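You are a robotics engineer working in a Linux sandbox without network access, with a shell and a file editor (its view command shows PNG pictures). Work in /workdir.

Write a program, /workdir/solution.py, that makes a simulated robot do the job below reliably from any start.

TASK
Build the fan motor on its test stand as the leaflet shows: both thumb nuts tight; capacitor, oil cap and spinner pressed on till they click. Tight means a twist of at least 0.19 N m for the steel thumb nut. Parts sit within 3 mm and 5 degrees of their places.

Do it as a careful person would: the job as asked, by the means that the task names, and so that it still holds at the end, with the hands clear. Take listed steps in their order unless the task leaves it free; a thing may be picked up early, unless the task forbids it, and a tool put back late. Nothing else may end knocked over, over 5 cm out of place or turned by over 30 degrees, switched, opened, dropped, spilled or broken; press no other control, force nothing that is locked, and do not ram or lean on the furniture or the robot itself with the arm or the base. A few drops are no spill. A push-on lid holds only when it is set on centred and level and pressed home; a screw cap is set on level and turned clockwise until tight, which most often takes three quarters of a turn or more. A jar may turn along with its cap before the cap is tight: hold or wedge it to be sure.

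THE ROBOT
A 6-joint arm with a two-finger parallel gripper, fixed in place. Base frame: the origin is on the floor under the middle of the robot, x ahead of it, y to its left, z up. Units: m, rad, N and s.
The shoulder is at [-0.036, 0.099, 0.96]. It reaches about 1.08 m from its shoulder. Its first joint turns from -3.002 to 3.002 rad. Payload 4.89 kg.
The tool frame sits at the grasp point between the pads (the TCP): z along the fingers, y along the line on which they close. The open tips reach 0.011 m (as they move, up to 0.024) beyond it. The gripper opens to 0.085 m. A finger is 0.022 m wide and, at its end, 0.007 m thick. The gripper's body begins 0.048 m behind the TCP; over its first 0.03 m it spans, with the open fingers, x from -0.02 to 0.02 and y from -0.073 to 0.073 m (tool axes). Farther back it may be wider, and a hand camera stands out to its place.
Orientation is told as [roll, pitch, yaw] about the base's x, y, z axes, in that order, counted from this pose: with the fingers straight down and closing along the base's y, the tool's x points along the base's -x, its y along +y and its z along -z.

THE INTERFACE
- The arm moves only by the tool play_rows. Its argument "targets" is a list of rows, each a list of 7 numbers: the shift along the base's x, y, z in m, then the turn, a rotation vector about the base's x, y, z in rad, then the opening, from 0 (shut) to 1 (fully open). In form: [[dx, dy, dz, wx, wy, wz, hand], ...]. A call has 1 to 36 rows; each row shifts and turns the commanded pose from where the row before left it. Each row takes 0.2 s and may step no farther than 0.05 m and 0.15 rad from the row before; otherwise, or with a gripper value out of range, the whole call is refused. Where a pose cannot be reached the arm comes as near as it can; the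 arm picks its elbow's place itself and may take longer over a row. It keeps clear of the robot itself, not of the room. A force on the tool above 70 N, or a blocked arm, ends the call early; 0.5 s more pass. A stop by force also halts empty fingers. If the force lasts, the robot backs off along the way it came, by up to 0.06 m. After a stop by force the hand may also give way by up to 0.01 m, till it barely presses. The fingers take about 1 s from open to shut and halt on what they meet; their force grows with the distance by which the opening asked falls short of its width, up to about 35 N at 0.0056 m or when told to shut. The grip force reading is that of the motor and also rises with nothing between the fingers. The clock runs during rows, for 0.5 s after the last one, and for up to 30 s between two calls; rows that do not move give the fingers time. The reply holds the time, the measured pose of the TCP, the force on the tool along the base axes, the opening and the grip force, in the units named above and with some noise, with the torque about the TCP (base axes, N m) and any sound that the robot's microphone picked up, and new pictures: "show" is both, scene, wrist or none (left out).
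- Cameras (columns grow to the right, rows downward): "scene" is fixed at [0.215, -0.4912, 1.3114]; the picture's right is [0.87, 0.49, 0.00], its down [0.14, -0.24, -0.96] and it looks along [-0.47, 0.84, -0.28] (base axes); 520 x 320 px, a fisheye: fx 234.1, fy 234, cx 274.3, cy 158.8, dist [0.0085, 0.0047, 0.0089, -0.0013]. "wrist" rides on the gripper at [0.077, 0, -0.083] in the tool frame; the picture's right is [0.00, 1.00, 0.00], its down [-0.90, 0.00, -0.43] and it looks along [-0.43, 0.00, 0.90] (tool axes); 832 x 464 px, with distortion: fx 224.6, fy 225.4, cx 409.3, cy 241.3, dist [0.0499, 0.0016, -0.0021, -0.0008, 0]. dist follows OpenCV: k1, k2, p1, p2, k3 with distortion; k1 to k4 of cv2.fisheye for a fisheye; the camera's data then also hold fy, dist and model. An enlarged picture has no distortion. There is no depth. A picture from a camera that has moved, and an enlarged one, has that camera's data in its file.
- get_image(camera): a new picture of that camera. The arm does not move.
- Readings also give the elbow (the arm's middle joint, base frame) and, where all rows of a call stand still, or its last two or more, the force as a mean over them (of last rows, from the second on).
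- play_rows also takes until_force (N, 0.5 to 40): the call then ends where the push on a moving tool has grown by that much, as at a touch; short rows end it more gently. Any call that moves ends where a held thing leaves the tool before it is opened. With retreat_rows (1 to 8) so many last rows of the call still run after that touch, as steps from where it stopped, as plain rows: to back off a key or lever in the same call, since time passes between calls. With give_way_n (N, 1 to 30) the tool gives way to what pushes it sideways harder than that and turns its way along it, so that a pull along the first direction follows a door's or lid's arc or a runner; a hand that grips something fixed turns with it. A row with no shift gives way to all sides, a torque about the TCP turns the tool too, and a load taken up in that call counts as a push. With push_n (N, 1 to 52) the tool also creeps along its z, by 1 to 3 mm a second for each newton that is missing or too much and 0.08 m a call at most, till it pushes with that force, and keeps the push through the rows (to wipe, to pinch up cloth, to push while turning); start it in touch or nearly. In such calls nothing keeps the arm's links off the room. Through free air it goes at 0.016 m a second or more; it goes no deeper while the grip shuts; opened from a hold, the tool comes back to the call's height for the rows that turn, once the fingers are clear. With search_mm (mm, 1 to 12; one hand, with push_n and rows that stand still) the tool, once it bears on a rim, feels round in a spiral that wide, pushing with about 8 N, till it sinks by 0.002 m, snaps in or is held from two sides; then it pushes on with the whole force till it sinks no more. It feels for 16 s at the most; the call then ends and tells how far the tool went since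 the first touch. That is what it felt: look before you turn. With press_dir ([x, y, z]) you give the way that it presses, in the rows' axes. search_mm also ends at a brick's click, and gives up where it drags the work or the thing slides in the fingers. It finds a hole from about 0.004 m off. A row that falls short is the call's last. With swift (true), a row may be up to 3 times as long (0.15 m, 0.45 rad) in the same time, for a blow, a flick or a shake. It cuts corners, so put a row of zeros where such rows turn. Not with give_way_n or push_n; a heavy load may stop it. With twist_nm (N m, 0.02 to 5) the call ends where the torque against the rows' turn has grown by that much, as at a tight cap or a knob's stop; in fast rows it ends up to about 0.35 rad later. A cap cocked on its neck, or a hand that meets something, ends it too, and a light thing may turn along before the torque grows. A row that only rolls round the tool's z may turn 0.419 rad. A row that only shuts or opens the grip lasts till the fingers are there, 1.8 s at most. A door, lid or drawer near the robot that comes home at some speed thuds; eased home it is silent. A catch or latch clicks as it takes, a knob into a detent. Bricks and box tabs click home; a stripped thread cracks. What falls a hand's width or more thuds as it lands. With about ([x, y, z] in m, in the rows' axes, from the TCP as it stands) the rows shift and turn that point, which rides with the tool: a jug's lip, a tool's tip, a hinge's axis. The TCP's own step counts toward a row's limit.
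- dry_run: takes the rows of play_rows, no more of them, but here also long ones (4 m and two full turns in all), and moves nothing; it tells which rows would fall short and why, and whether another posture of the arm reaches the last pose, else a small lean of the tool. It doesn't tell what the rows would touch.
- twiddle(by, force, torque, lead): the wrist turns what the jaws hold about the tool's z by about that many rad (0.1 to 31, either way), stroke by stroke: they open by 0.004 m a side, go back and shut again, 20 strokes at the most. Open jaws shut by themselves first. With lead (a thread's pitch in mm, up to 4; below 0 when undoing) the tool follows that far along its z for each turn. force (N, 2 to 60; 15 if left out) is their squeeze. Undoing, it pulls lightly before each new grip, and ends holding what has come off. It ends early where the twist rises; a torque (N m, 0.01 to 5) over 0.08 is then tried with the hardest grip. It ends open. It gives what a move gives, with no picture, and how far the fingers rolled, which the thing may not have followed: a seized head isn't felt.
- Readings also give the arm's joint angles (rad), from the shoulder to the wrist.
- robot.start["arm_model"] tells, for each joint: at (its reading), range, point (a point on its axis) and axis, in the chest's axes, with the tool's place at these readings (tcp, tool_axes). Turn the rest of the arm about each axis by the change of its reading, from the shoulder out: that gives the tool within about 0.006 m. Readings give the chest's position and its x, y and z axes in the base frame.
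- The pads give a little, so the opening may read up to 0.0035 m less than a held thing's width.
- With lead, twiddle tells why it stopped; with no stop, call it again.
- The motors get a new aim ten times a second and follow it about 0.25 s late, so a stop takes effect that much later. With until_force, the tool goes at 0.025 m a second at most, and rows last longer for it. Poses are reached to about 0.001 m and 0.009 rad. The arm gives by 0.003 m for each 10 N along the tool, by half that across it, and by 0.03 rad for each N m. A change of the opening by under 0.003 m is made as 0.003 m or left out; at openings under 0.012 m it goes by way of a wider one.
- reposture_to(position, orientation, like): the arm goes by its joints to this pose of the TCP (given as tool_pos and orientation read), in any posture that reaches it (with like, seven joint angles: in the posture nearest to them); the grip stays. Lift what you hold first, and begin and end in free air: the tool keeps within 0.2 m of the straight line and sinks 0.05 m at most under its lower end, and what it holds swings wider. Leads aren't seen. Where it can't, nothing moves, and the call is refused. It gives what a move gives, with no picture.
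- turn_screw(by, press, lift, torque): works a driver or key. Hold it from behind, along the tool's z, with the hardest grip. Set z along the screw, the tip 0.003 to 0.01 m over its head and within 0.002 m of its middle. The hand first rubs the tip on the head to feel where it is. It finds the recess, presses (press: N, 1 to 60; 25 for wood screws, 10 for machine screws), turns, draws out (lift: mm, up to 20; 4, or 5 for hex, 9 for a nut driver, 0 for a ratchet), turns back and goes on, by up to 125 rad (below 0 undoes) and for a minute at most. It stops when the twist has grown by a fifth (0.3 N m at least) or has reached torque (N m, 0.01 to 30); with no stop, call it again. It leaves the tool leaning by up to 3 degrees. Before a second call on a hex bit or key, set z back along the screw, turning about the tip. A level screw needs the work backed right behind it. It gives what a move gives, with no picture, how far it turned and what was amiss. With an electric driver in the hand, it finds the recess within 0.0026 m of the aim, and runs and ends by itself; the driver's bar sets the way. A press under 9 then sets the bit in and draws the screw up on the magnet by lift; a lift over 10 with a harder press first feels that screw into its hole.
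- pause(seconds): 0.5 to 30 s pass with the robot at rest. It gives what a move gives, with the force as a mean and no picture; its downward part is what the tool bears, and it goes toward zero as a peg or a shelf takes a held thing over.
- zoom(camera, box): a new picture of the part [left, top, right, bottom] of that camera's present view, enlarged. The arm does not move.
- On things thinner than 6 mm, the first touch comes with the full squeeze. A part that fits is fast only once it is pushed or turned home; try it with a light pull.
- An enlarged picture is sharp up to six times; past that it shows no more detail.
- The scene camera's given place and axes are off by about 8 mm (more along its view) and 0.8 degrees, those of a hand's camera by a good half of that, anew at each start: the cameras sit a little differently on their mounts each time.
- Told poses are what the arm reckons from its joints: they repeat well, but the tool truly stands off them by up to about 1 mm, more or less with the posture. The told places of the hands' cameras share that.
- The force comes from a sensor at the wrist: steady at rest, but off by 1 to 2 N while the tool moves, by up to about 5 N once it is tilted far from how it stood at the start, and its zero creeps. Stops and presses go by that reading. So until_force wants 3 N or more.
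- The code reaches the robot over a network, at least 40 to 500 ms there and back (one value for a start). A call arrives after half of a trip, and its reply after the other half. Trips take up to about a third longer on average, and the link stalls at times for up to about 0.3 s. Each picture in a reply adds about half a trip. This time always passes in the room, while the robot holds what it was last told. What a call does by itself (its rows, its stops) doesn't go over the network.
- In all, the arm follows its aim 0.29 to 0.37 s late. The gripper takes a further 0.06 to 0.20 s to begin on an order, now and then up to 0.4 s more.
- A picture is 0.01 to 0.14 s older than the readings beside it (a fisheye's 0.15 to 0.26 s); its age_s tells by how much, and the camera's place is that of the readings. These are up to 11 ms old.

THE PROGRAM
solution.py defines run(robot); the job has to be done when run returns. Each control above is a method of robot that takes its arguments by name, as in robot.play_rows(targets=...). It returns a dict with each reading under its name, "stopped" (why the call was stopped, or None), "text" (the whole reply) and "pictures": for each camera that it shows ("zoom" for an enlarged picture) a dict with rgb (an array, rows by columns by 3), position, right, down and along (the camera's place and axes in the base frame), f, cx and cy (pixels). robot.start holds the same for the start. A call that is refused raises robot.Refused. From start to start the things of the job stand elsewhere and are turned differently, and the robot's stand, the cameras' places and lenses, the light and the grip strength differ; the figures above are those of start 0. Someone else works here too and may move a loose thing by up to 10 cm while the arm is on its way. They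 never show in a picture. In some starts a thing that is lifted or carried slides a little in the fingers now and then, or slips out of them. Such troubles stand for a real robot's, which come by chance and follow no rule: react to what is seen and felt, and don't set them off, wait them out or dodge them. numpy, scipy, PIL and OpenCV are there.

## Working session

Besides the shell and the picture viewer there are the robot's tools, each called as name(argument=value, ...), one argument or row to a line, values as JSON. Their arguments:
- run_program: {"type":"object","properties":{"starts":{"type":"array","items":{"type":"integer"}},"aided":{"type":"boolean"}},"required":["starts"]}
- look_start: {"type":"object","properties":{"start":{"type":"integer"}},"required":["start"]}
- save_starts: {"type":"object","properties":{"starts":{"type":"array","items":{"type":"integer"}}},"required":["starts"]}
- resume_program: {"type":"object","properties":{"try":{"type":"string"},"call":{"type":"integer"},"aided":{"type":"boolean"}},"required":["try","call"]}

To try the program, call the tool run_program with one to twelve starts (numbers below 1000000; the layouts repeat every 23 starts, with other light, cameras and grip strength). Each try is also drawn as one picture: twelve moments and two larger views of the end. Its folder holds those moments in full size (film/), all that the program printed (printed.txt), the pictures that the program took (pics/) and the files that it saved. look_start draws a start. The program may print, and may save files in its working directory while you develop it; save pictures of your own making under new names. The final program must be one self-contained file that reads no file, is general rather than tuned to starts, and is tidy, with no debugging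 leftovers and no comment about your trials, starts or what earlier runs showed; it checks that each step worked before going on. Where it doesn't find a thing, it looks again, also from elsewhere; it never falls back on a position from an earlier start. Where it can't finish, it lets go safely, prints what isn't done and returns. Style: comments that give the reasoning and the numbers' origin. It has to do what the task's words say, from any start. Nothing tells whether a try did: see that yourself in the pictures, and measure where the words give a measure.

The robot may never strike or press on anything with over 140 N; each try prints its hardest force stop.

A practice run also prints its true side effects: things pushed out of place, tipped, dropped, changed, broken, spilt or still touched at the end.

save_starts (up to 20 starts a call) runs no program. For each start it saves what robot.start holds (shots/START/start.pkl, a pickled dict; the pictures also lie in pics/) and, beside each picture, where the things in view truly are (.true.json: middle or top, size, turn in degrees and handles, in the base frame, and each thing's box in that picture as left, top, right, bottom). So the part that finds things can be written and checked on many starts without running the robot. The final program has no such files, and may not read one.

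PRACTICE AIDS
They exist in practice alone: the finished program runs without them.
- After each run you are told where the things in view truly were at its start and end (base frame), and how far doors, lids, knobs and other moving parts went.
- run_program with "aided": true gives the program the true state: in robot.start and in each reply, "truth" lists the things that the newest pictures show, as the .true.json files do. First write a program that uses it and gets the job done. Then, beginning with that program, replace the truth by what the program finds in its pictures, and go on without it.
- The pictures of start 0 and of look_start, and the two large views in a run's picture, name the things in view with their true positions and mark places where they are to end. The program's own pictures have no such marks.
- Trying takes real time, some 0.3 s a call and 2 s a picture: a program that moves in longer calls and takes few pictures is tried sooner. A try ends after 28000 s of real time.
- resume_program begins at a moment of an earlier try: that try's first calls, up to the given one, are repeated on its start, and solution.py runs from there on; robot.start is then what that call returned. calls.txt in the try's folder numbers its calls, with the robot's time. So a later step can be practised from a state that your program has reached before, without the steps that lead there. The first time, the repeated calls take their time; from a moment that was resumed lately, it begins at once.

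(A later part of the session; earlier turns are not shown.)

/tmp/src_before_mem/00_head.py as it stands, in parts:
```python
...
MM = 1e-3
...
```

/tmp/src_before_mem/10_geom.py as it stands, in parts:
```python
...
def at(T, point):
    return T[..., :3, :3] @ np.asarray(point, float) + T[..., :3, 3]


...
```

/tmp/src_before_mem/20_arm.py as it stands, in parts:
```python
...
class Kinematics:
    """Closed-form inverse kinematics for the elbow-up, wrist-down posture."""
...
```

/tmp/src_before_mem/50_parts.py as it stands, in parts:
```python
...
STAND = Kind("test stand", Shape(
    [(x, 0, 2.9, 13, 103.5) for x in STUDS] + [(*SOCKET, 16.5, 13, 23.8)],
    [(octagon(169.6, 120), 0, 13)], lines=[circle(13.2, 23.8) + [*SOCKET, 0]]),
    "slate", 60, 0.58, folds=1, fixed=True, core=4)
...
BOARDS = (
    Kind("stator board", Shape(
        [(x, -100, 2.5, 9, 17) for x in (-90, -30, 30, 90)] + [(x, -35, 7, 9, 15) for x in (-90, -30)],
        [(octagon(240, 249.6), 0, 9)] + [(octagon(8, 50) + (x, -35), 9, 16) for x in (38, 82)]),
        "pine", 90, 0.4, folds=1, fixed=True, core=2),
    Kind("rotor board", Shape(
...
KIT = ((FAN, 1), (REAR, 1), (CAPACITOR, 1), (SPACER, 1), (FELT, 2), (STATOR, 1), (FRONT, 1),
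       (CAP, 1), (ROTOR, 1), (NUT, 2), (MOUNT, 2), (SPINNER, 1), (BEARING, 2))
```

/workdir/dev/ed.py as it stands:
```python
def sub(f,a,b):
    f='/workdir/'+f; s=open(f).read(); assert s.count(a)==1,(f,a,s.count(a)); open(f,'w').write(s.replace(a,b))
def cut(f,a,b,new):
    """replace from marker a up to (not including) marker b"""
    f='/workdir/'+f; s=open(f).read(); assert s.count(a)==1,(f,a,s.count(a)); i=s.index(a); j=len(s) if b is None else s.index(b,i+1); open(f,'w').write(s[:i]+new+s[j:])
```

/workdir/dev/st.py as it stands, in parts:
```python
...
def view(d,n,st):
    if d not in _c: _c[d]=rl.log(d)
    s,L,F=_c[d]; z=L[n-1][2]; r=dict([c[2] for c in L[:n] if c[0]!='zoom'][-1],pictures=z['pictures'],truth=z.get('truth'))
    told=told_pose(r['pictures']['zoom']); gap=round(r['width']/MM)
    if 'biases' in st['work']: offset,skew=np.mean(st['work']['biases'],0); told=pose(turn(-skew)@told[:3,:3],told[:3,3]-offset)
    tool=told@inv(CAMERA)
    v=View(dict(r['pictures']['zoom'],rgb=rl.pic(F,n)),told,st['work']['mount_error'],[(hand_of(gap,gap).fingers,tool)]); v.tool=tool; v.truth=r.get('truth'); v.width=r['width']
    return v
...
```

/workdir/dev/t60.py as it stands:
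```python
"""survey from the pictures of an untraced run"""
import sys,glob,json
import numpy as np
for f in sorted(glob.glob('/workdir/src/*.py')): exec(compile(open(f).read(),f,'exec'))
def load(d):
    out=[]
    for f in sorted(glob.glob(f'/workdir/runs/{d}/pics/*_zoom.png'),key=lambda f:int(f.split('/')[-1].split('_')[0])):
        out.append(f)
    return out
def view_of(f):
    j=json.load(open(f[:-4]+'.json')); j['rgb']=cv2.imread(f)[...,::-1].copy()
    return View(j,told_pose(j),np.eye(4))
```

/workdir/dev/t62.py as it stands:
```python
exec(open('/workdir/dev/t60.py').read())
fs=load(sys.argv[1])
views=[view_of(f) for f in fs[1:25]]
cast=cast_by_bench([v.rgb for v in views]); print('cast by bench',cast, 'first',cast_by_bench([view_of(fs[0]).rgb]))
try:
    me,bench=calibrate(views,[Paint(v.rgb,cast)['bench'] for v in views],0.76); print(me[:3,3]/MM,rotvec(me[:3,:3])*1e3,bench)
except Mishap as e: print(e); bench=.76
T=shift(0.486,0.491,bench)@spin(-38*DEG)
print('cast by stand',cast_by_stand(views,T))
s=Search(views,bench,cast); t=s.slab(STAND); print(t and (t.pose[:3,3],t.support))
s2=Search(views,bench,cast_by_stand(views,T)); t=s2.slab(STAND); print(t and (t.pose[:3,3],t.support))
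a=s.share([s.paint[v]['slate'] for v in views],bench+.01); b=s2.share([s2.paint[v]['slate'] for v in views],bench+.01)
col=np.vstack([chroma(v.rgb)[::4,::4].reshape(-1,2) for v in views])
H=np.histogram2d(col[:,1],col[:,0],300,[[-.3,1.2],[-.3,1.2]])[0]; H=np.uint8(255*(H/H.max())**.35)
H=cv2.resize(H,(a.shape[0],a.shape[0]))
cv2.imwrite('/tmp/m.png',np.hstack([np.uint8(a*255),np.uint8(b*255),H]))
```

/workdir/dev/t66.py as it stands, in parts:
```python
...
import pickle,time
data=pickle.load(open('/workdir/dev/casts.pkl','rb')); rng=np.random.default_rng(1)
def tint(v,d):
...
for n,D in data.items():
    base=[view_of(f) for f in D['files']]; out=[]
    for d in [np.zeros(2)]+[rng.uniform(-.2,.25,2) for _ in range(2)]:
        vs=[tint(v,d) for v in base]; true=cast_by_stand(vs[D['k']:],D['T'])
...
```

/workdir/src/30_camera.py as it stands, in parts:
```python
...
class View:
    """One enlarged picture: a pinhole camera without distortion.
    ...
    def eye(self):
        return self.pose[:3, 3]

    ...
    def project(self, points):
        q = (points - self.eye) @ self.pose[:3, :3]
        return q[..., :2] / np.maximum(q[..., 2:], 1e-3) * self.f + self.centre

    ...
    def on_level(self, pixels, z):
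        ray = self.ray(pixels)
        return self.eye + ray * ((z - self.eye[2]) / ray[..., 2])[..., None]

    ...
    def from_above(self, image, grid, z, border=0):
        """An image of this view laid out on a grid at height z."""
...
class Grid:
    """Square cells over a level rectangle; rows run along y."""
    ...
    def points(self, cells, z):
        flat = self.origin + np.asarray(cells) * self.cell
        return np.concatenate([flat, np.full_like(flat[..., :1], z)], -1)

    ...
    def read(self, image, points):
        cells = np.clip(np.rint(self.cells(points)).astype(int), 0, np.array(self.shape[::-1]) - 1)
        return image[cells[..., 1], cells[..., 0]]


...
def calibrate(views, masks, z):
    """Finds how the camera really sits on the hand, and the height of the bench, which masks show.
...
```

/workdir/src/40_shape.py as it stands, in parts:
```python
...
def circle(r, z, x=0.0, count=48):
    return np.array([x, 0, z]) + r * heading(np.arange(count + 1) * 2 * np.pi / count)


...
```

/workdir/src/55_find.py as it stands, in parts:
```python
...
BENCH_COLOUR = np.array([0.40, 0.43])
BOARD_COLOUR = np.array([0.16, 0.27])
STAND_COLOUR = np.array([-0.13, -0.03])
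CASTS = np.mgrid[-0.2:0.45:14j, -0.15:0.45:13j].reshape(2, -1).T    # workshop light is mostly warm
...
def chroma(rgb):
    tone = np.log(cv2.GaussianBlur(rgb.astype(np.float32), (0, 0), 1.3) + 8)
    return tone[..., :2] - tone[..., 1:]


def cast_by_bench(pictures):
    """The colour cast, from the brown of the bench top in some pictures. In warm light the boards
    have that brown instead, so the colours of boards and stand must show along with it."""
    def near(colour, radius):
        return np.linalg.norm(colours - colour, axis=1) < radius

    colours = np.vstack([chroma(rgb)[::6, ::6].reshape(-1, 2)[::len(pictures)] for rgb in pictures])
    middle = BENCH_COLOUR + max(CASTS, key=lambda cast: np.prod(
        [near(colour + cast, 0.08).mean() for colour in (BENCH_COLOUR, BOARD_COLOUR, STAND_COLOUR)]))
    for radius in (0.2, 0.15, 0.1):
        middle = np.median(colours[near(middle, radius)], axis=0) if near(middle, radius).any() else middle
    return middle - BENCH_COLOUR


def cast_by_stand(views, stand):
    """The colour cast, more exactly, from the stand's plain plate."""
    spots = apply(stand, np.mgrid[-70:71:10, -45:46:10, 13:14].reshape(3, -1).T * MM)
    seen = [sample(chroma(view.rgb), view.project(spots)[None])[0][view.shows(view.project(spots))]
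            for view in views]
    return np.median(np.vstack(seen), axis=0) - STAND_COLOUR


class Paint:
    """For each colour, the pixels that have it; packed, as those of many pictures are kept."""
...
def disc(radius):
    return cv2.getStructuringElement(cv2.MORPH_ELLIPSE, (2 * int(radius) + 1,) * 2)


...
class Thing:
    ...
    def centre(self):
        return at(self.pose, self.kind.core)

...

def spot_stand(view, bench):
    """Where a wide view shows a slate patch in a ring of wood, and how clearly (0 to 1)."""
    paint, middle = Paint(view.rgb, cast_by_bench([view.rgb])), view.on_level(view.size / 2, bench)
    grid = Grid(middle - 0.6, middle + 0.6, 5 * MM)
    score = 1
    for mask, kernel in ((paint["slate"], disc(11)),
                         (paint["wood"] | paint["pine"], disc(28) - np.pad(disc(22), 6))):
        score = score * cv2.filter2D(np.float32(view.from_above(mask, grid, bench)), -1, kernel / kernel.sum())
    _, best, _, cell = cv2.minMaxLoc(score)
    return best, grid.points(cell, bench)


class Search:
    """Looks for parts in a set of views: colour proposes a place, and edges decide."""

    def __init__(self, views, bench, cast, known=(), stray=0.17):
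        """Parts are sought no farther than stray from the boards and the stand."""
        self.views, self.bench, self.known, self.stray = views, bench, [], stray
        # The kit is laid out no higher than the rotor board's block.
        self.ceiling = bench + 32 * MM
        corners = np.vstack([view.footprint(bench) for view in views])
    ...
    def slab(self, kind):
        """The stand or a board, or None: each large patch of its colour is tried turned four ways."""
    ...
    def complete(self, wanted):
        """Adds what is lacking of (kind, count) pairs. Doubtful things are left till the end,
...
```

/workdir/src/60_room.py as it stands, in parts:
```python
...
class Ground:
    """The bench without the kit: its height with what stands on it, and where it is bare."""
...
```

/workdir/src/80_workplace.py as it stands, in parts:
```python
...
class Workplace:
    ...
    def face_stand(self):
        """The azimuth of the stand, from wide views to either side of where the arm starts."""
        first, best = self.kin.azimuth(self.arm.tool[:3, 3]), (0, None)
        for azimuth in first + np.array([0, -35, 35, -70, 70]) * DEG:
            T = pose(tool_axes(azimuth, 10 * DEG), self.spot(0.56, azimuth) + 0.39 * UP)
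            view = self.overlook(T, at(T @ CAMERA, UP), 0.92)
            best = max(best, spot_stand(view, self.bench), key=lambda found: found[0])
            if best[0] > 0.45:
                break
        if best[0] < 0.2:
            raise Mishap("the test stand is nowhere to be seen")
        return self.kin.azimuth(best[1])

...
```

```bash
cd /workdir && python3 - <<'E'
exec(open('dev/ed.py').read())
cut('src/55_find.py','def cast_by_bench','def cast_by_stand','''def rough_cast(pictures):
    """The colour cast under which some pictures show the colours of bench, boards and stand at once.
    The bench alone would not do: in warm light the boards have its brown."""
    def near(colour, radius=0.08):
        return np.linalg.norm(colours - colour, axis=1) < radius

    colours = np.vstack([chroma(rgb)[::6, ::6].reshape(-1, 2)[::len(pictures)] for rgb in pictures])
    cast = max(CASTS, key=lambda cast: np.prod(
        [near(colour + cast).mean() for colour in (BENCH_COLOUR, BOARD_COLOUR, STAND_COLOUR)]))
    # Wood changes its hue with the shade; the stand's paint has the last word.
    for colour, radius in ((BENCH_COLOUR, 0.15), (STAND_COLOUR, 0.09), (STAND_COLOUR, 0.06)):
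        alike = colours[near(colour + cast, radius)]
        cast = np.median(alike, axis=0) - colour if len(alike) else cast
    return cast


''')
E
sed -i 's/cast_by_bench/rough_cast/g' src/*.py dev/t66.py dev/t62.py dev/t10.py dev/replay.py; grep -ln cast_by_bench dev/wrap.py dev/lib.py; export OMP_NUM_THREADS=1 OPENBLAS_NUM_THREADS=1; time python3 dev/t66.py
```

```text
1023 [ 0.06  0.15]  0.002 -0.002 w  0.001  0.012 0.96 0.01 | [ 0.08  0.36]  0.002 -0.002 w  0.060 -0.003 0.35 0.01 | [-0.07  0.36]  0.002 -0.002 w  0.028  0.011 0.87 0.02
1021 [ 0.09  0.18]  0.002 -0.001 w  0.005  0.003 0.92 0.02 | [ 0.13  0.01]  0.003 -0.001 w  0.007  0.016 0.91 0.02 | [ 0.21  0.22]  0.003 -0.002 w -0.078 -0.140 0.31 0.25
1018 [ 0.04  0.08] -0.000  0.001 w  0.002  0.002 0.85 0.01 | [ 0.15  0.02]  0.001 -0.001 w  0.076  0.002 0.71 0.75 | [ 0.05  0.30]  0.000 -0.000 w  0.003  0.004 0.85 0.01
1017 [ 0.23  0.23] -0.001  0.000 w -0.011 -0.000 0.93 0.03 | [ 0.44  0.34]  0.003 -0.003 w -0.000 -0.007 0.94 0.03 | [ 0.27  0.17]  0.000 -0.001 w -0.008 -0.005 0.93 0.03
1013 [ 0.01  0.10]  0.001 -0.000 w -0.009  0.010 0.88 0.02 | [ 0.09  0.28]  0.002 -0.001 w  0.090 -0.036 0.51 0.37 | [ 0.07  0.03]  0.003 -0.001 w  0.097 -0.009 0.52 0.37
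1011 [ 0.07  0.12]  0.001 -0.000 w -0.007  0.005 0.85 0.01 | [-0.06  0.28]  0.002 -0.001 w -0.009  0.009 0.85 0.01 | [ 0.16  0.27]  0.001 -0.001 w -0.009 -0.059 0.26 0.02
1009 [ 0.05  0.15]  0.001 -0.000 w  0.001  0.000 0.85 0.02 | [ 0.21  0.32]  0.002 -0.000 w  0.097 -0.019 0.68 0.57 | [ 0.21  0.16]  0.003 -0.001 w  0.090  0.011 0.62 0.57
1007 [ 0.09  0.19] -0.000 -0.000 w  0.095 -0.001 0.50 0.86 | [ 0.24  0.13]  0.000 -0.001 w  0.101  0.022 0.50 0.86 | [-0.01  0.28] -0.000 -0.000 w  0.091 -0.004 0.48 0.87
1006 [ 0.06  0.12]  0.002 -0.001 w  0.097 -0.005 0.39 0.46 | [ 0.20  0.34]  0.002 -0.000 w  0.082 -0.014 0.37 0.36 | [-0.07  0.14]  0.001 -0.001 w  0.074  0.004 0.35 0.44
1005 [ 0.03  0.13]  0.002 -0.002 w  0.000  0.006 0.90 0.01 | [ 0.21  0.13]  0.003 -0.002 w  0.021 -0.054 0.91 0.01 | [ 0.08 -0.04]  0.003 -0.002 w  0.059  0.064 0.26 0.53
1003 [ 0.01  0.13]  0.002 -0.002 w -0.010  0.012 0.86 0.01 | [ 0.10  0.05]  0.003 -0.001 w  0.064 -0.021 0.62 0.23 | [ 0.14  0.04]  0.003 -0.002 w  0.012 -0.024 0.89 0.01
1002 [ 0.09  0.12]  0.003 -0.000 w  0.049  0.008 0.46 0.02 | [ 0.25 -0.03]  0.004 -0.000 w  0.084  0.011 0.35 0.69 | [ 0.24  0.02]  0.004 -0.000 w  0.081  0.001 0.36 0.69
63 [ 0.02  0.08]  0.001 -0.001 w  0.000  0.002 0.97 0.01 | [ 0.16  0.04]  0.001 -0.003 w  0.063  0.032 0.36 0.02 | [ 0.05 -0.02]  0.002 -0.002 w  0.009  0.002 0.97 0.01
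45 [ 0.03  0.12]  0.000 -0.000 w  0.081  0.001 0.31 0.31 | [-0.06  0.25]  0.000 -0.000 w  0.087  0.003 0.32 0.32 | [ 0.13 -0.01]  0.001 -0.000 w  0.052  0.015 0.43 0.04
29 [ 0.08  0.20]  0.002 -0.002 w  0.012  0.004 0.91 0.01 | [ 0.13  0.36]  0.002 -0.002 w  0.054 -0.002 0.51 0.02 | [ 0.19  0.17]  0.003 -0.002 w  0.064  0.007 0.35 0.68
40 [ 0.09  0.14]  0.002 -0.002 w -0.003  0.012 0.55 0.05 | [ 0.30  0.28]  0.004 -0.003 w  0.002  0.011 0.55 0.05 | [ 0.23  0.27]  0.003 -0.002 w -0.213 -0.242 0.75 1.03
39 [ 0.07  0.14]  0.001 -0.002 w  0.010  0.001 0.92 0.02 | [ 0.12  0.34]  0.001 -0.002 w  0.026 -0.079 0.50 0.72 | [ 0.16  0.17]  0.002 -0.003 w  0.052 -0.021 0.66 0.02
37 [ 0.05  0.09]  0.000 -0.001 w  0.092 -0.019 0.35 0.70 | [-0.10  0.11]  0.000 -0.001 w  0.077 -0.012 0.42 0.89 | [-0.05 -0.04]  0.001 -0.001 w  0.028  0.002 0.87 0.02
33 [ 0.07  0.08]  0.002  0.000 w  0.101  0.007 0.50 0.94 | [-0.04  0.07]  0.002  0.000 w  0.099  0.015 0.50 0.94 | [-0.03  0.25]  0.002  0.000 w  0.098 -0.003 0.49 0.95
32 [ 0.05  0.08]  0.001 -0.002 w  0.091 -0.035 0.36 0.42 | [ 0.02  0.30]  0.001 -0.002 w  0.106 -0.034 0.38 0.42 | [ 0.12  0.19]  0.004 -0.004 w  0.023 -0.038 0.91 0.02
6 [-0.03  0.00]  0.002  0.000 w  0.013 -0.000 0.88 0.02 | [ 0.05 -0.02]  0.003 -0.000 w  0.087  0.000 0.56 0.61 | [-0.06  0.04]  0.002 -0.000 w  0.077 -0.001 0.42 0.69
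2 [ 0.12  0.22]  0.003 -0.002 w  0.004 -0.003 0.69 0.01 | [-0.06  0.24]  0.003 -0.001 w  0.001 -0.004 0.69 0.01 | [ 0.34  0.16]  0.003 -0.004 w -0.169 -0.125 0.23 0.51
19 [ 0.07  0.16]  0.001 -0.002 w  0.002 -0.001 0.83 0.01 | [ 0.19  0.16]  0.001 -0.003 w  0.054 -0.033 0.63 0.71 | [-0.03  0.35]  0.001 -0.002 w  0.000  0.000 0.83 0.01
5 [ 0.08  0.13]  0.000  0.002 w -0.025  0.021 0.94 0.01 | [-0.10  0.08]  0.000  0.002 w -0.023  0.022 0.95 0.01 | [ 0.31  0.06]  0.003 -0.000 w  0.048  0.005 0.27 0.03
3 [ 0.09  0.15] -0.000  0.000 w  0.066 -0.035 0.29 0.39 | [ 0.25  0.23]  0.002 -0.001 w  0.063 -0.031 0.39 0.04 | [ 0.23  0.24]  0.002 -0.000 w  0.062 -0.031 0.39 0.04
0 [ 0.04  0.10]  0.002 -0.001 w  0.001  0.001 0.85 0.02 | [ 0.21  0.23]  0.002 -0.003 w  0.079 -0.021 0.58 0.61 | [ 0.10  0.04]  0.004 -0.004 w  0.040 -0.018 0.74 0.02
[ 0.00192112 -0.00116042] [0.00104223 0.00112812] [0.00428643 0.00443614]  plain [ 0.0016067  -0.00084138] [0.00099716 0.00092325]
[ 0.02119354 -0.00485338] [0.04315009 0.0299237 ] [0.21265085 0.24162298]  plain [0.01453293 0.00260958] [0.03204746 0.01027445]
0.42592406272888184 rival [0 0 0 0 0 0 0 0] least [0.23087156 0.25743172 0.25936729 0.2670103  0.29172364 0.30580977
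 0.30807918 0.31589437]
real	3m16.970s
user	3m11.418s
sys	0m5.229s
```

```bash
cd /workdir && python3 - <<'E'
exec(open('dev/ed.py').read())
cut('src/55_find.py','def rough_cast','def cast_by_stand','''def rough_cast(pictures):
    """The colour cast under which some pictures show the colours of bench, boards and stand at once.
    The bench alone would not do: in warm light the boards have its brown."""
    def near(colour, reach=0.07):
        return (abs(colours - colour) < reach).all(1)

    colours = np.vstack([chroma(rgb)[::6, ::6].reshape(-1, 2)[::len(pictures)] for rgb in pictures])
    cast = max(CASTS, key=lambda cast: np.prod(
        [near(colour + cast).mean() for colour in (BENCH_COLOUR, BOARD_COLOUR, STAND_COLOUR)]))
    # The bench tells a well, but its b varies with the shade by up to 0.1; the stand's does not.
    for colour, reach in ((BENCH_COLOUR, (0.1, 0.2)), (BENCH_COLOUR, 0.1), (STAND_COLOUR, (0.03, 0.1))):
        alike = colours[near(colour + cast, reach)]
        cast = np.median(alike, axis=0) - colour if len(alike) else cast
    return cast


''')
E
export OMP_NUM_THREADS=1 OPENBLAS_NUM_THREADS=1; time python3 dev/t66.py
```

```text
1017 [ 0.23  0.23] -0.003  0.001 w -0.009  0.000 0.93 0.03 | [ 0.44  0.34] -0.001 -0.001 w  0.000 -0.003 0.94 0.03 | [ 0.27  0.17] -0.004  0.003 w -0.008 -0.002 0.93 0.03
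1012 [ 0.09  0.16]  0.001 -0.001 w -0.243 -0.251 0.92 1.03 | [ 0.25  0.19]  0.002 -0.002 w -0.001  0.012 0.86 0.01 | [ 0.11  0.29]  0.002 -0.001 w -0.009  0.014 0.83 0.01
40 [ 0.09  0.14]  0.001 -0.001 w -0.186 -0.248 0.69 1.02 | [ 0.30  0.28]  0.003 -0.002 w  0.010  0.005 0.56 0.05 | [ 0.23  0.27]  0.003 -0.002 w -0.182 -0.256 0.41 1.02
39 [ 0.07  0.14] -0.000 -0.002 w -0.001  0.002 0.91 0.02 | [ 0.12  0.34]  0.001 -0.002 w  0.016 -0.071 0.33 0.23 | [ 0.16  0.17]  0.001 -0.003 w  0.011 -0.048 0.92 0.01
[-2.63873864e-05 -2.69193140e-04] [0.00229329 0.00181735] [0.00817639 0.00576741]  plain [-3.63742718e-04 -3.28164046e-06] [0.00217046 0.00172148]
[-0.00187383 -0.00464446] [0.02982086 0.03800741] [0.2427575  0.25582606]  plain [-0.00889248 -0.00408239] [0.04196523 0.04936212]
0.39571547508239746 rival [0 0 0 0 0 0 0 0] least [0.32778409 0.41270515 0.50484669 0.50584835 0.52195871 0.52292383
 0.52548552 0.52548552]
real	3m8.290s
user	3m0.915s
sys	0m7.117s
```

```bash
cd /workdir && cat > dev/t67.py <<'E'
exec(open('/workdir/dev/t60.py').read())
import pickle
data=pickle.load(open('/workdir/dev/casts.pkl','rb')); ims=[]
for n in (1012,40,39,33):
    v=view_of(data[n]['files'][0]); sc,p=spot_stand(v,.76); print(n,sc,p,v.project(p))
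    im=v.rgb[...,::-1].copy(); cv2.circle(im,tuple(int(x) for x in v.project(p)),12,(0,255,0),2); ims.append(cv2.resize(im,(624,348),interpolation=cv2.INTER_AREA))
cv2.imwrite('/tmp/m.png',np.vstack([np.hstack(ims[:2]),np.hstack(ims[2:])]))
E
python3 dev/t67.py
```

```text
1012 0.9184100031852722 [ 1.2800792 -0.1018249  0.76     ] [ 61.9993049  263.01517263]
40 0.6942945718765259 [ 1.25572147 -0.16704912  0.76      ] [337.12214736 333.40886848]
39 0.9149067401885986 [0.52242005 0.71511769 0.76      ] [431.19895134 248.01288089]
33 0.5254855155944824 [0.56054444 0.57841146 0.76      ] [817.22606794  56.41011816]
```

View /tmp/m.png

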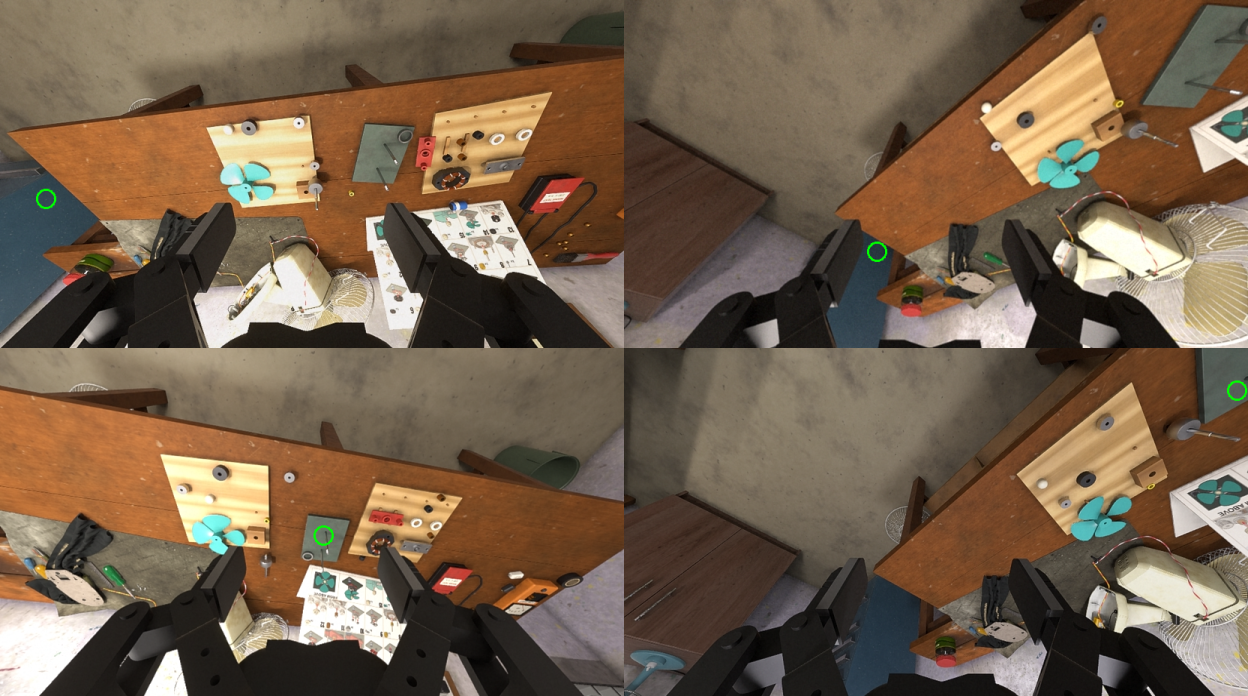

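```bash
cd /workdir && python3 - <<'E'
exec(open('dev/ed.py').read())
cut('src/55_find.py','def spot_stand','class Search:','''def spot_stand(view, bench, base):
    """Where a wide view shows a slate patch in a ring of wood, and how clearly (0 to 1). Floor and
    furniture might pass for them, so only what lies 0.5 to 1.1 m from the robot's base counts."""
    reached = abs(np.linalg.norm((view.on_level(np.indices(view.size).T, bench) - base)[..., :2], axis=2) - 0.8) < 0.3
    paint, middle = Paint(view.rgb, rough_cast([view.rgb[reached][None]])), view.on_level(view.size / 2, bench)
    grid = Grid(middle - 0.6, middle + 0.6, 5 * MM)
    score = 1
    for mask, kernel in ((paint["slate"] & reached, disc(11)),
                         (paint["wood"] | paint["pine"], disc(28) - np.pad(disc(22), 6))):
        score = score * cv2.filter2D(np.float32(view.from_above(mask, grid, bench)), -1, kernel / kernel.sum())
    _, best, _, cell = cv2.minMaxLoc(score)
    return best, grid.points(cell, bench)


''')
sub('src/80_workplace.py','spot_stand(view, self.bench)','spot_stand(view, self.bench, self.kin.base)')
s=open('/workdir/dev/t66.py').read()
s=s.replace("w=rough_cast([vs[0].rgb])-true; sc,p=spot_stand(vs[0],.76)","sc,p=spot_stand(vs[0],.76,B); w=LAST[0]-true")
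s=s.replace("    base=[view_of","    B=Kin(pickle.load(open(f'/workdir/shots/{n%23}/start.pkl','rb'))).base\n    base=[view_of")
s=s.replace("RV=[];","LAST=[0];_rc=rough_cast\ndef rough_cast(p):\n    LAST[0]=_rc(p); return LAST[0]\nRV=[];")
open('/workdir/dev/t66.py','w').write(s)
E
grep -n "^class\|def __init__\|self.base =" src/20_arm.py | head
```

```text
15:class Kinematics:
18:    def __init__(self, start):
23:        self.base = point[0]
86:class Arm:
89:    def __init__(self, robot):
```

```bash
cd /workdir && sed -i 's/B=Kin(/B=Kinematics(/' dev/t66.py && export OMP_NUM_THREADS=1 OPENBLAS_NUM_THREADS=1; (python3 dev/t66.py > /tmp/a1.txt &  sed 's/default_rng(1)/default_rng(2)/; s/uniform(-.2,.25,2)/uniform(-.25,.3,2)/' dev/t66.py > dev/t66b.py; python3 dev/t66b.py > /tmp/a2.txt; wait); cat /tmp/a1.txt; echo; cat /tmp/a2.txt
```

```text
1017 [ 0.23  0.23] -0.003  0.001 w -0.009 -0.000 0.93 0.03 | [ 0.44  0.34] -0.001 -0.001 w -0.001  0.001 0.94 0.03 | [ 0.27  0.17] -0.004  0.003 w -0.007 -0.004 0.93 0.03
[-2.63873864e-05 -2.69193140e-04] [0.00229329 0.00181735] [0.00817639 0.00576741]  plain [-3.63742718e-04 -3.28164046e-06] [0.00217046 0.00172148]
[-0.00026106  0.00513423] [0.00575278 0.00555765] [0.02057916 0.01939065]  plain [-0.00168519  0.00591345] [0.00550365 0.0049495 ]
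0.3355410099029541 rival [0 0 0 0 0 0 0 0] least [0.50584835 0.50584835 0.52195871 0.52292383 0.52548552 0.52548552
 0.55357683 0.55502975]

1017 [ 0.23  0.23] -0.003  0.001 w -0.009 -0.000 0.93 0.03 | [ 0.16  0.46] -0.002  0.001 w -0.008  0.006 0.93 0.03 | [ 0.23  0.35] -0.003  0.002 w -0.003  0.001 0.93 0.03
[-4.07306764e-06 -4.04839977e-04] [0.00231704 0.0019183 ] [0.00740677 0.00764581]  plain [-3.63742718e-04 -3.28164046e-06] [0.00217046 0.00172148]
[-8.16958909e-05  5.49016637e-03] [0.00656072 0.00666849] [0.02743664 0.05296291]  plain [-0.00168519  0.00591345] [0.00550365 0.0049495 ]
0.3317146301269531 rival [0 0 0 0 0 0 0 0] least [0.48507133 0.50584835 0.52189088 0.52548552 0.52548552 0.52704018
 0.55357683 0.55502975]
```

```bash
cd /workdir && cat > dev/t68.py <<'E'
exec(open('/workdir/dev/t60.py').read())
import pickle,time
data=pickle.load(open('/workdir/dev/casts.pkl','rb'))
def tint(v,d):
    return View(dict(rgb=np.uint8(np.clip(v.rgb*np.exp([d[0]/2+d[2],-d[0]/2+d[2],-d[0]/2-d[1]+d[2]]).astype(np.float32),0,255)),f=v.f,cx=v.centre[0],cy=v.centre[1]),v.told,np.eye(4))
for a in sys.argv[1:]:
    n=int(a); D=data[n]; base=[view_of(f) for f in D['files'][D['k']:]]; ref=None
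    for d in ([0,0,0],[.2,.1,0],[-.2,-.15,0],[.2,-.15,0]) if n!=1017 else ([0,0,0],):
        views=[tint(v,d) for v in base]; cast=rough_cast([v.rgb for v in views])
        me,bench=calibrate(views,[Paint(v.rgb,cast)['bench'] for v in views],.76)
        st=Search(views,bench,cast).slab(STAND); cast=cast_by_stand(views,st.pose)
        s=Search(views,bench,cast,[st]); s.complete([(b,1) for b in BOARDS]); s.complete(KIT)
        g=Ground(Kinematics(pickle.load(open(f'/workdir/shots/{n%23}/start.pkl','rb'))),s,st.centre)
        ref=ref or (s.known,g)
        lost=[t.kind.name for t in ref[0] if not any(o.kind is t.kind and np.linalg.norm(o.centre-t.centre)<4*MM for o in s.known)]
        print(n,np.round(cast,2),len(s.known),'lost',lost,' '.join('%s%d'%(t.kind.name.split()[-1][:3],100*t.support) for t in s.known if t.support<t.kind.clear),'tall %.3f less %.3f more %.3f bare %.3f'%((g.top>bench+.01).mean(),(ref[1].top-g.top>.02).mean(),(g.top-ref[1].top>.02).mean(),g.bare.mean()),flush=True)
        if n==1017: print([(t.kind.name,np.round(at(t.pose,t.kind.shape.middle),3).tolist()) for t in s.known])
E
export OMP_NUM_THREADS=1 OPENBLAS_NUM_THREADS=1; (python3 dev/t68.py 1017 1012 1020 > /tmp/a1.txt 2>&1 & python3 dev/t68.py 1023 1015 > /tmp/a2.txt 2>&1; wait); cat /tmp/a1.txt /tmp/a2.txt
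```

```text
1017 [0.23 0.23] 19 lost []  tall 0.150 less 0.000 more 0.000 bare 0.355
[('test stand', [0.486, 0.49, 0.812]), ('stator board', [0.325, 0.678, 0.769]), ('rotor board', [0.685, 0.325, 0.776]), ('fan blade', [0.833, 0.279, 0.782]), ('red bracket', [0.376, 0.622, 0.787]), ('capacitor', [0.436, 0.823, 0.773]), ('spacer', [0.635, 0.491, 0.766]), ('felt ring', [0.279, 0.674, 0.779]), ('felt ring', [0.236, 0.717, 0.779]), ('stator', [0.43, 0.663, 0.786]), ('oil cap', [0.721, 0.363, 0.778]), ('rotor', [0.581, 0.602, 0.82]), ('thumb nut', [0.72, 0.223, 0.779]), ('thumb nut', [0.627, 0.343, 0.779]), ('rubber mount', [0.226, 0.619, 0.776]), ('rubber mount', [0.509, 0.671, 0.769]), ('spinner', [0.654, 0.24, 0.779]), ('bearing', [0.303, 0.796, 0.777]), ('bearing', [0.258, 0.576, 0.777])]
1012 [0.09 0.16] 20 lost []  tall 0.137 less 0.000 more 0.000 bare 0.319
1012 [0.27 0.25] 20 lost ['felt ring'] rin65 tall 0.036 less 0.107 more 0.000 bare 0.310
1012 [-0.1   0.02] 17 lost ['rotor board', 'fan blade', 'oil cap', 'spinner'] spi47 tall 0.220 less 0.000 more 0.082 bare 0.319
1012 [0.27 0.02] 20 lost []  tall 0.121 less 0.038 more 0.000 bare 0.313
1020 [0.03 0.13] 20 lost [] bea51 tall 0.140 less 0.000 more 0.000 bare 0.349
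1020 [0.21 0.22] 20 lost [] bea65 bea51 tall 0.139 less 0.005 more 0.000 bare 0.349
1020 [-0.16 -0.01] 20 lost [] bea52 tall 0.192 less 0.000 more 0.052 bare 0.349
1020 [ 0.21 -0.01] 20 lost [] bea52 tall 0.140 less 0.000 more 0.000 bare 0.352
1023 [0.06 0.15] 20 lost []  tall 0.139 less 0.000 more 0.000 bare 0.334
1023 [0.24 0.24] 20 lost [] rot46 tall 0.137 less 0.002 more 0.000 bare 0.332
1023 [-0.12  0.01] 20 lost []  tall 0.187 less 0.000 more 0.047 bare 0.335
1023 [0.24 0.02] 20 lost []  tall 0.137 less 0.001 more 0.000 bare 0.334
1015 [0.1  0.17] 20 lost [] mou61 tall 0.154 less 0.000 more 0.000 bare 0.331
1015 [0.28 0.25] 20 lost [] mou63 tall 0.152 less 0.008 more 0.000 bare 0.329
1015 [-0.09  0.03] 20 lost [] mou64 tall 0.214 less 0.000 more 0.058 bare 0.332
1015 [0.28 0.03] 20 lost [] mou65 tall 0.154 less 0.002 more 0.000 bare 0.333
```

```bash
cd /workdir && cat src/70_steps.py src/85_carry.py
```

```text
# ---------------------------------------------------------------- the leaflet

class Step:
    """A part and its place on the stand, in mm.

    z: the height of its foot when it is home. entry: the same when it first meets stud, shaft
    or seat. guide: the kind of part that centres it at home. slides: it may be let go this far
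    above home, where the hand would meet something, and slides the rest. turns: the last
    stretch, which it is screwed down.
    """

    def __init__(self, kind, z, entry, x=0, y=0, on_shaft=False, guide=None, slides=0, clicks=False, turns=0):
        self.kind, self.on_shaft, self.guide, self.clicks = kind, on_shaft, guide, clicks
        self.place = shift(x * MM, y * MM, z * MM)
        self.rise, self.slides, self.turns = (entry - z) * MM, slides * MM, turns * MM

    def goals(self, stand):
        """Where the part may be let go, with the costs."""
        above = np.linspace(0, self.slides, int(np.ceil(self.slides / (4 * MM))) + 1)
        return [(stand @ self.place @ shift(z=self.turns + z) @ likenesses(self.kind), (z > 0) + 60 * z)
                for z in above]


ROTOR_STEP = Step(ROTOR, 29.5, 57.5, guide=FELT)
STEPS = (
    Step(CAPACITOR, 13.5, 23.5, *SOCKET, clicks=True),
    *(Step(MOUNT, 13.5, 104, x, slides=16) for x in STUDS),
    Step(REAR, 27.5, 104),
    Step(BEARING, 33.2, 39.5, guide=REAR),
    Step(FELT, 39.5, 47.2, guide=BEARING, slides=2.5),
    Step(STATOR, 45, 97),
    ROTOR_STEP,
    Step(SPACER, 72.5, 150, on_shaft=True, slides=12),
    Step(FRONT, 69.5, 135, on_shaft=True),
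    *(Step(NUT, 91, 104, x, turns=5.3) for x in STUDS),
    Step(BEARING, 91, 150, on_shaft=True, guide=FRONT),
    Step(FELT, 97, 150, on_shaft=True, guide=BEARING, slides=2.5),
    Step(CAP, 90.3, 150, on_shaft=True, guide=FELT, clicks=True),
    Step(FAN, 111.2, 150, on_shaft=True, guide=ROTOR),
    Step(SPINNER, 141, 150, on_shaft=True, guide=ROTOR, clicks=True))


# ------------------------------------------------------------------- carrying

def stillness(shape, before, after):
    """The share of a held part's edges that two (view, pose) sights show in the same place."""
    edges, found = visible_edges(before[0], shape, before[1]), []
    if len(edges[0]) < 8:
        return 0.0
    for view, T in (before, after):
        points, pixels, normals, length = outline_in(view, T, *edges)
        scale = view.scale(points)
        off, clear = nearest_edge(view, pixels, normals, int(1 * MM * scale.mean()) + 1)
        found.append((off / scale, clear))
    (first, clear), (second, still_clear) = found
    # Between the pads a part can only move up or down in the picture. An edge that has faded
    # tells little, since light and background change on the way.
    weight = clear * length * abs(normals[:, 1])
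    return weight @ (still_clear * (abs(first - second) < 0.3 * MM)) / max(weight @ (0.8 * still_clear + 0.2), 1e-9)


class Carrier:
    """Takes a part, carries it, and keeps track of how it sits between the fingers."""

    def __init__(self, work):
        self.work, self.arm = work, work.arm
        self.thing = self.move = self.sight = None
        self.held = None    # the part's pose in the tool frame, while there is one

    @property
    def part(self):
        return self.arm.tool @ self.held

    def take(self, thing, move):
        """Grips a part and lifts it."""
        work, arm, kind, grip = self.work, self.arm, thing.kind, move.grip
        grasp = inv(move.start) @ move.pick
        work.travel(pose(p=0.028 * way_out(move.pick)) @ move.start @ grasp, grip.opening)
        # A last look, since someone may have moved it meanwhile.
        view = work.snap(at(thing.pose, kind.shape.middle), kind.shape.radius + 0.012)
        play = play_of(kind.shape, move.start, thing.centre, np.diag([1, 1, 0.1]) * MM, [0.5 * DEG * UP])
        T, support = fit_edges(kind.shape, move.start, [view], 2 * MM, play,
                               screens(thing.centre, kind.shape.radius, work.others(thing)))
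        if support < 0.55 * min(thing.support, kind.clear) or np.linalg.norm((T - move.start)[:3, 3]) > 2.5 * MM:
            raise Mishap(f"the {kind.name} is not where it was")
        self.thing, self.move, self.sight = thing, move, None
        arm.follow(T @ grasp, step=0.004, until_force=6)
        if np.linalg.norm((arm.tool - T @ grasp)[:3, 3]) > 2.5 * MM:
            self.give_up("the fingers met something")
        arm.grip(grip.shut)
        if not self.holding or arm.width > grip.width + 2.5 * MM:
            self.give_up("the fingers did not close on it as they should")
        # The pads centre and square the part; along them it stays where it lay.
        self.held = inv(grasp)
        self.held[[0, 2], 3] += (inv(arm.tool) @ T @ grasp)[[0, 2], 3]
        if not self.see_hold():
            self.give_up("it cannot be made out between the fingers")
        # No part weighs near 15 N; a pull as great is one that is caught.
        if not self.carry([shift(z=0.03) @ arm.tool], 0.005, until_force=15):
            self.give_up("it does not come free")

    @property
    def holding(self):
        grip = self.move.grip
        return self.arm.width > max(grip.shut + 0.5 * MM, grip.width - 5.5 * MM, grip.width / 2)

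    def let_go(self):
        """Opens the fingers and draws them off the part."""
        arm = self.arm
        if self.held is not None:
            self.thing.pose, self.held = self.part, None
        arm.grip(self.move.grip.opening)
        arm.follow(pose(p=0.02 * way_out(arm.tool)) @ arm.tool, step=0.008)

    def give_up(self, why):
        self.let_go()
        raise Mishap(f"{self.thing.kind.name}: {why}")

    def check(self):
        if not self.holding:
            self.give_up("it slipped out of the fingers")

    def carry(self, stations, step=0.03, **options):
        """Follows stations with the part; tells whether the arm went all the way."""
        went = self.arm.follow(*stations, step=step, **options)
        self.check()
        return went

    def bring(self, goal):
        """Carries the part to a pose in free air; tells whether it can be made out there."""
        load = [apply(self.held, self.thing.kind.shape.sparse)]
        target = self.arm.kin.drawn_in(goal @ inv(self.held), 0.003)
        for _ in range(3):
            if all(self.carry(leg) for leg in self.work.route(target, load, self.thing)):
                return self.see_hold()
        raise Mishap("the arm stopped on its way: " + self.arm.reading["stopped"])

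    def see_hold(self):
        """Measures how the part sits between the pads; tells whether it could be made out.

        One view tells little about depth, so the part counts as lying where the grasp put it
        unless the picture has changed or fits badly. Only then may it have slid or turned.
        """
        kind, grip = self.thing.kind, self.move.grip
        view = self.work.snap(at(self.part, kind.shape.middle), kind.shape.radius + 0.014)
        tool, squash = view.told @ inv(CAMERA), grip.squash(self.arm.width)
        start, pivot = tool @ self.held @ squash, at(tool, [0, 0, tip_reach(grip.width) - 5 * MM])
        (x, y, z), down = tool[:3, :3].T, -way_out(tool)
        if self.sight and stillness(kind.shape, self.sight, (view, start)) > 0.5:
            return True

        def fit(slide, pitch, shifts, turns):
            T = pose(turn(pitch * DEG * y), pivot + slide * MM * down) @ shift(*-pivot) @ start
            turns = np.array(turns + [2 * T[:3, 2]] * (not grip.length)) * DEG
            return fit_edges(kind.shape, T, [view], 2.5 * MM,
                             play_of(kind.shape, T, pivot, np.array([0.3 * y, *shifts]) * MM, turns))

        support = 0
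        if not self.sight:
            lay_askew = angle(self.move.start[:3, 2], UP) > 1e-3
            T, support = fit(0, 0, [0.4 * x, 0.3 * z], [(2.5 if lay_askew else 0.7) * y, 0.7 * x])
        if support < 0.5 * kind.clear:
            # A plain slide under its weight is likelier than a turn, which has to fit clearly better.
            slid = [fit(slide, 0, [0.2 * x, 2 * down], [y, x]) for slide in (0, 3, 6, 9, 13)]
            turned = [fit(slide, pitch, [x, z, 2 * down], [5 * y, 3 * x])
                      for slide in (0, 3, 6, 10) for pitch in (0, -8, 8, -18, 18)]
            T, support = max(slid + [(T, support - 0.08) for T, support in turned], key=lambda found: found[1])
        if support > 0.45 * kind.clear:
            self.held, self.sight = inv(tool) @ T @ inv(squash), (view, T)
        return support > 0.45 * kind.clear

    def set_down(self, goal):
        """Puts the part down on the bench, by touch."""
        self.bring(shift(z=0.015) @ goal)
        self.carry([shift(z=0.008) @ goal @ inv(self.held)], 0.002, until_force=4)
        self.arm.lower((self.part - goal)[2, 3] + 2 * MM, 3.5)
        self.let_go()

    def put_away(self):
        """Frees the hand of a part that it still holds: on bare bench, or else where it came from."""
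        if self.held is not None:
            terrain, self.thing.pose = self.work.terrain(self.thing), self.part
            choices = [(12, self.move.start)]
            for poses, price in stopovers(terrain, self.thing):
                tools = poses @ inv(self.held)
                cost = price + terrain.rate(tools, self.move.grip.hand.lots, 0.03) + 12 * abs(tools[:, 2, 1])
                choices.append((cost.min(), poses[cost.argmin()]))
            self.set_down(min(choices, key=lambda choice: choice[0])[1])
```

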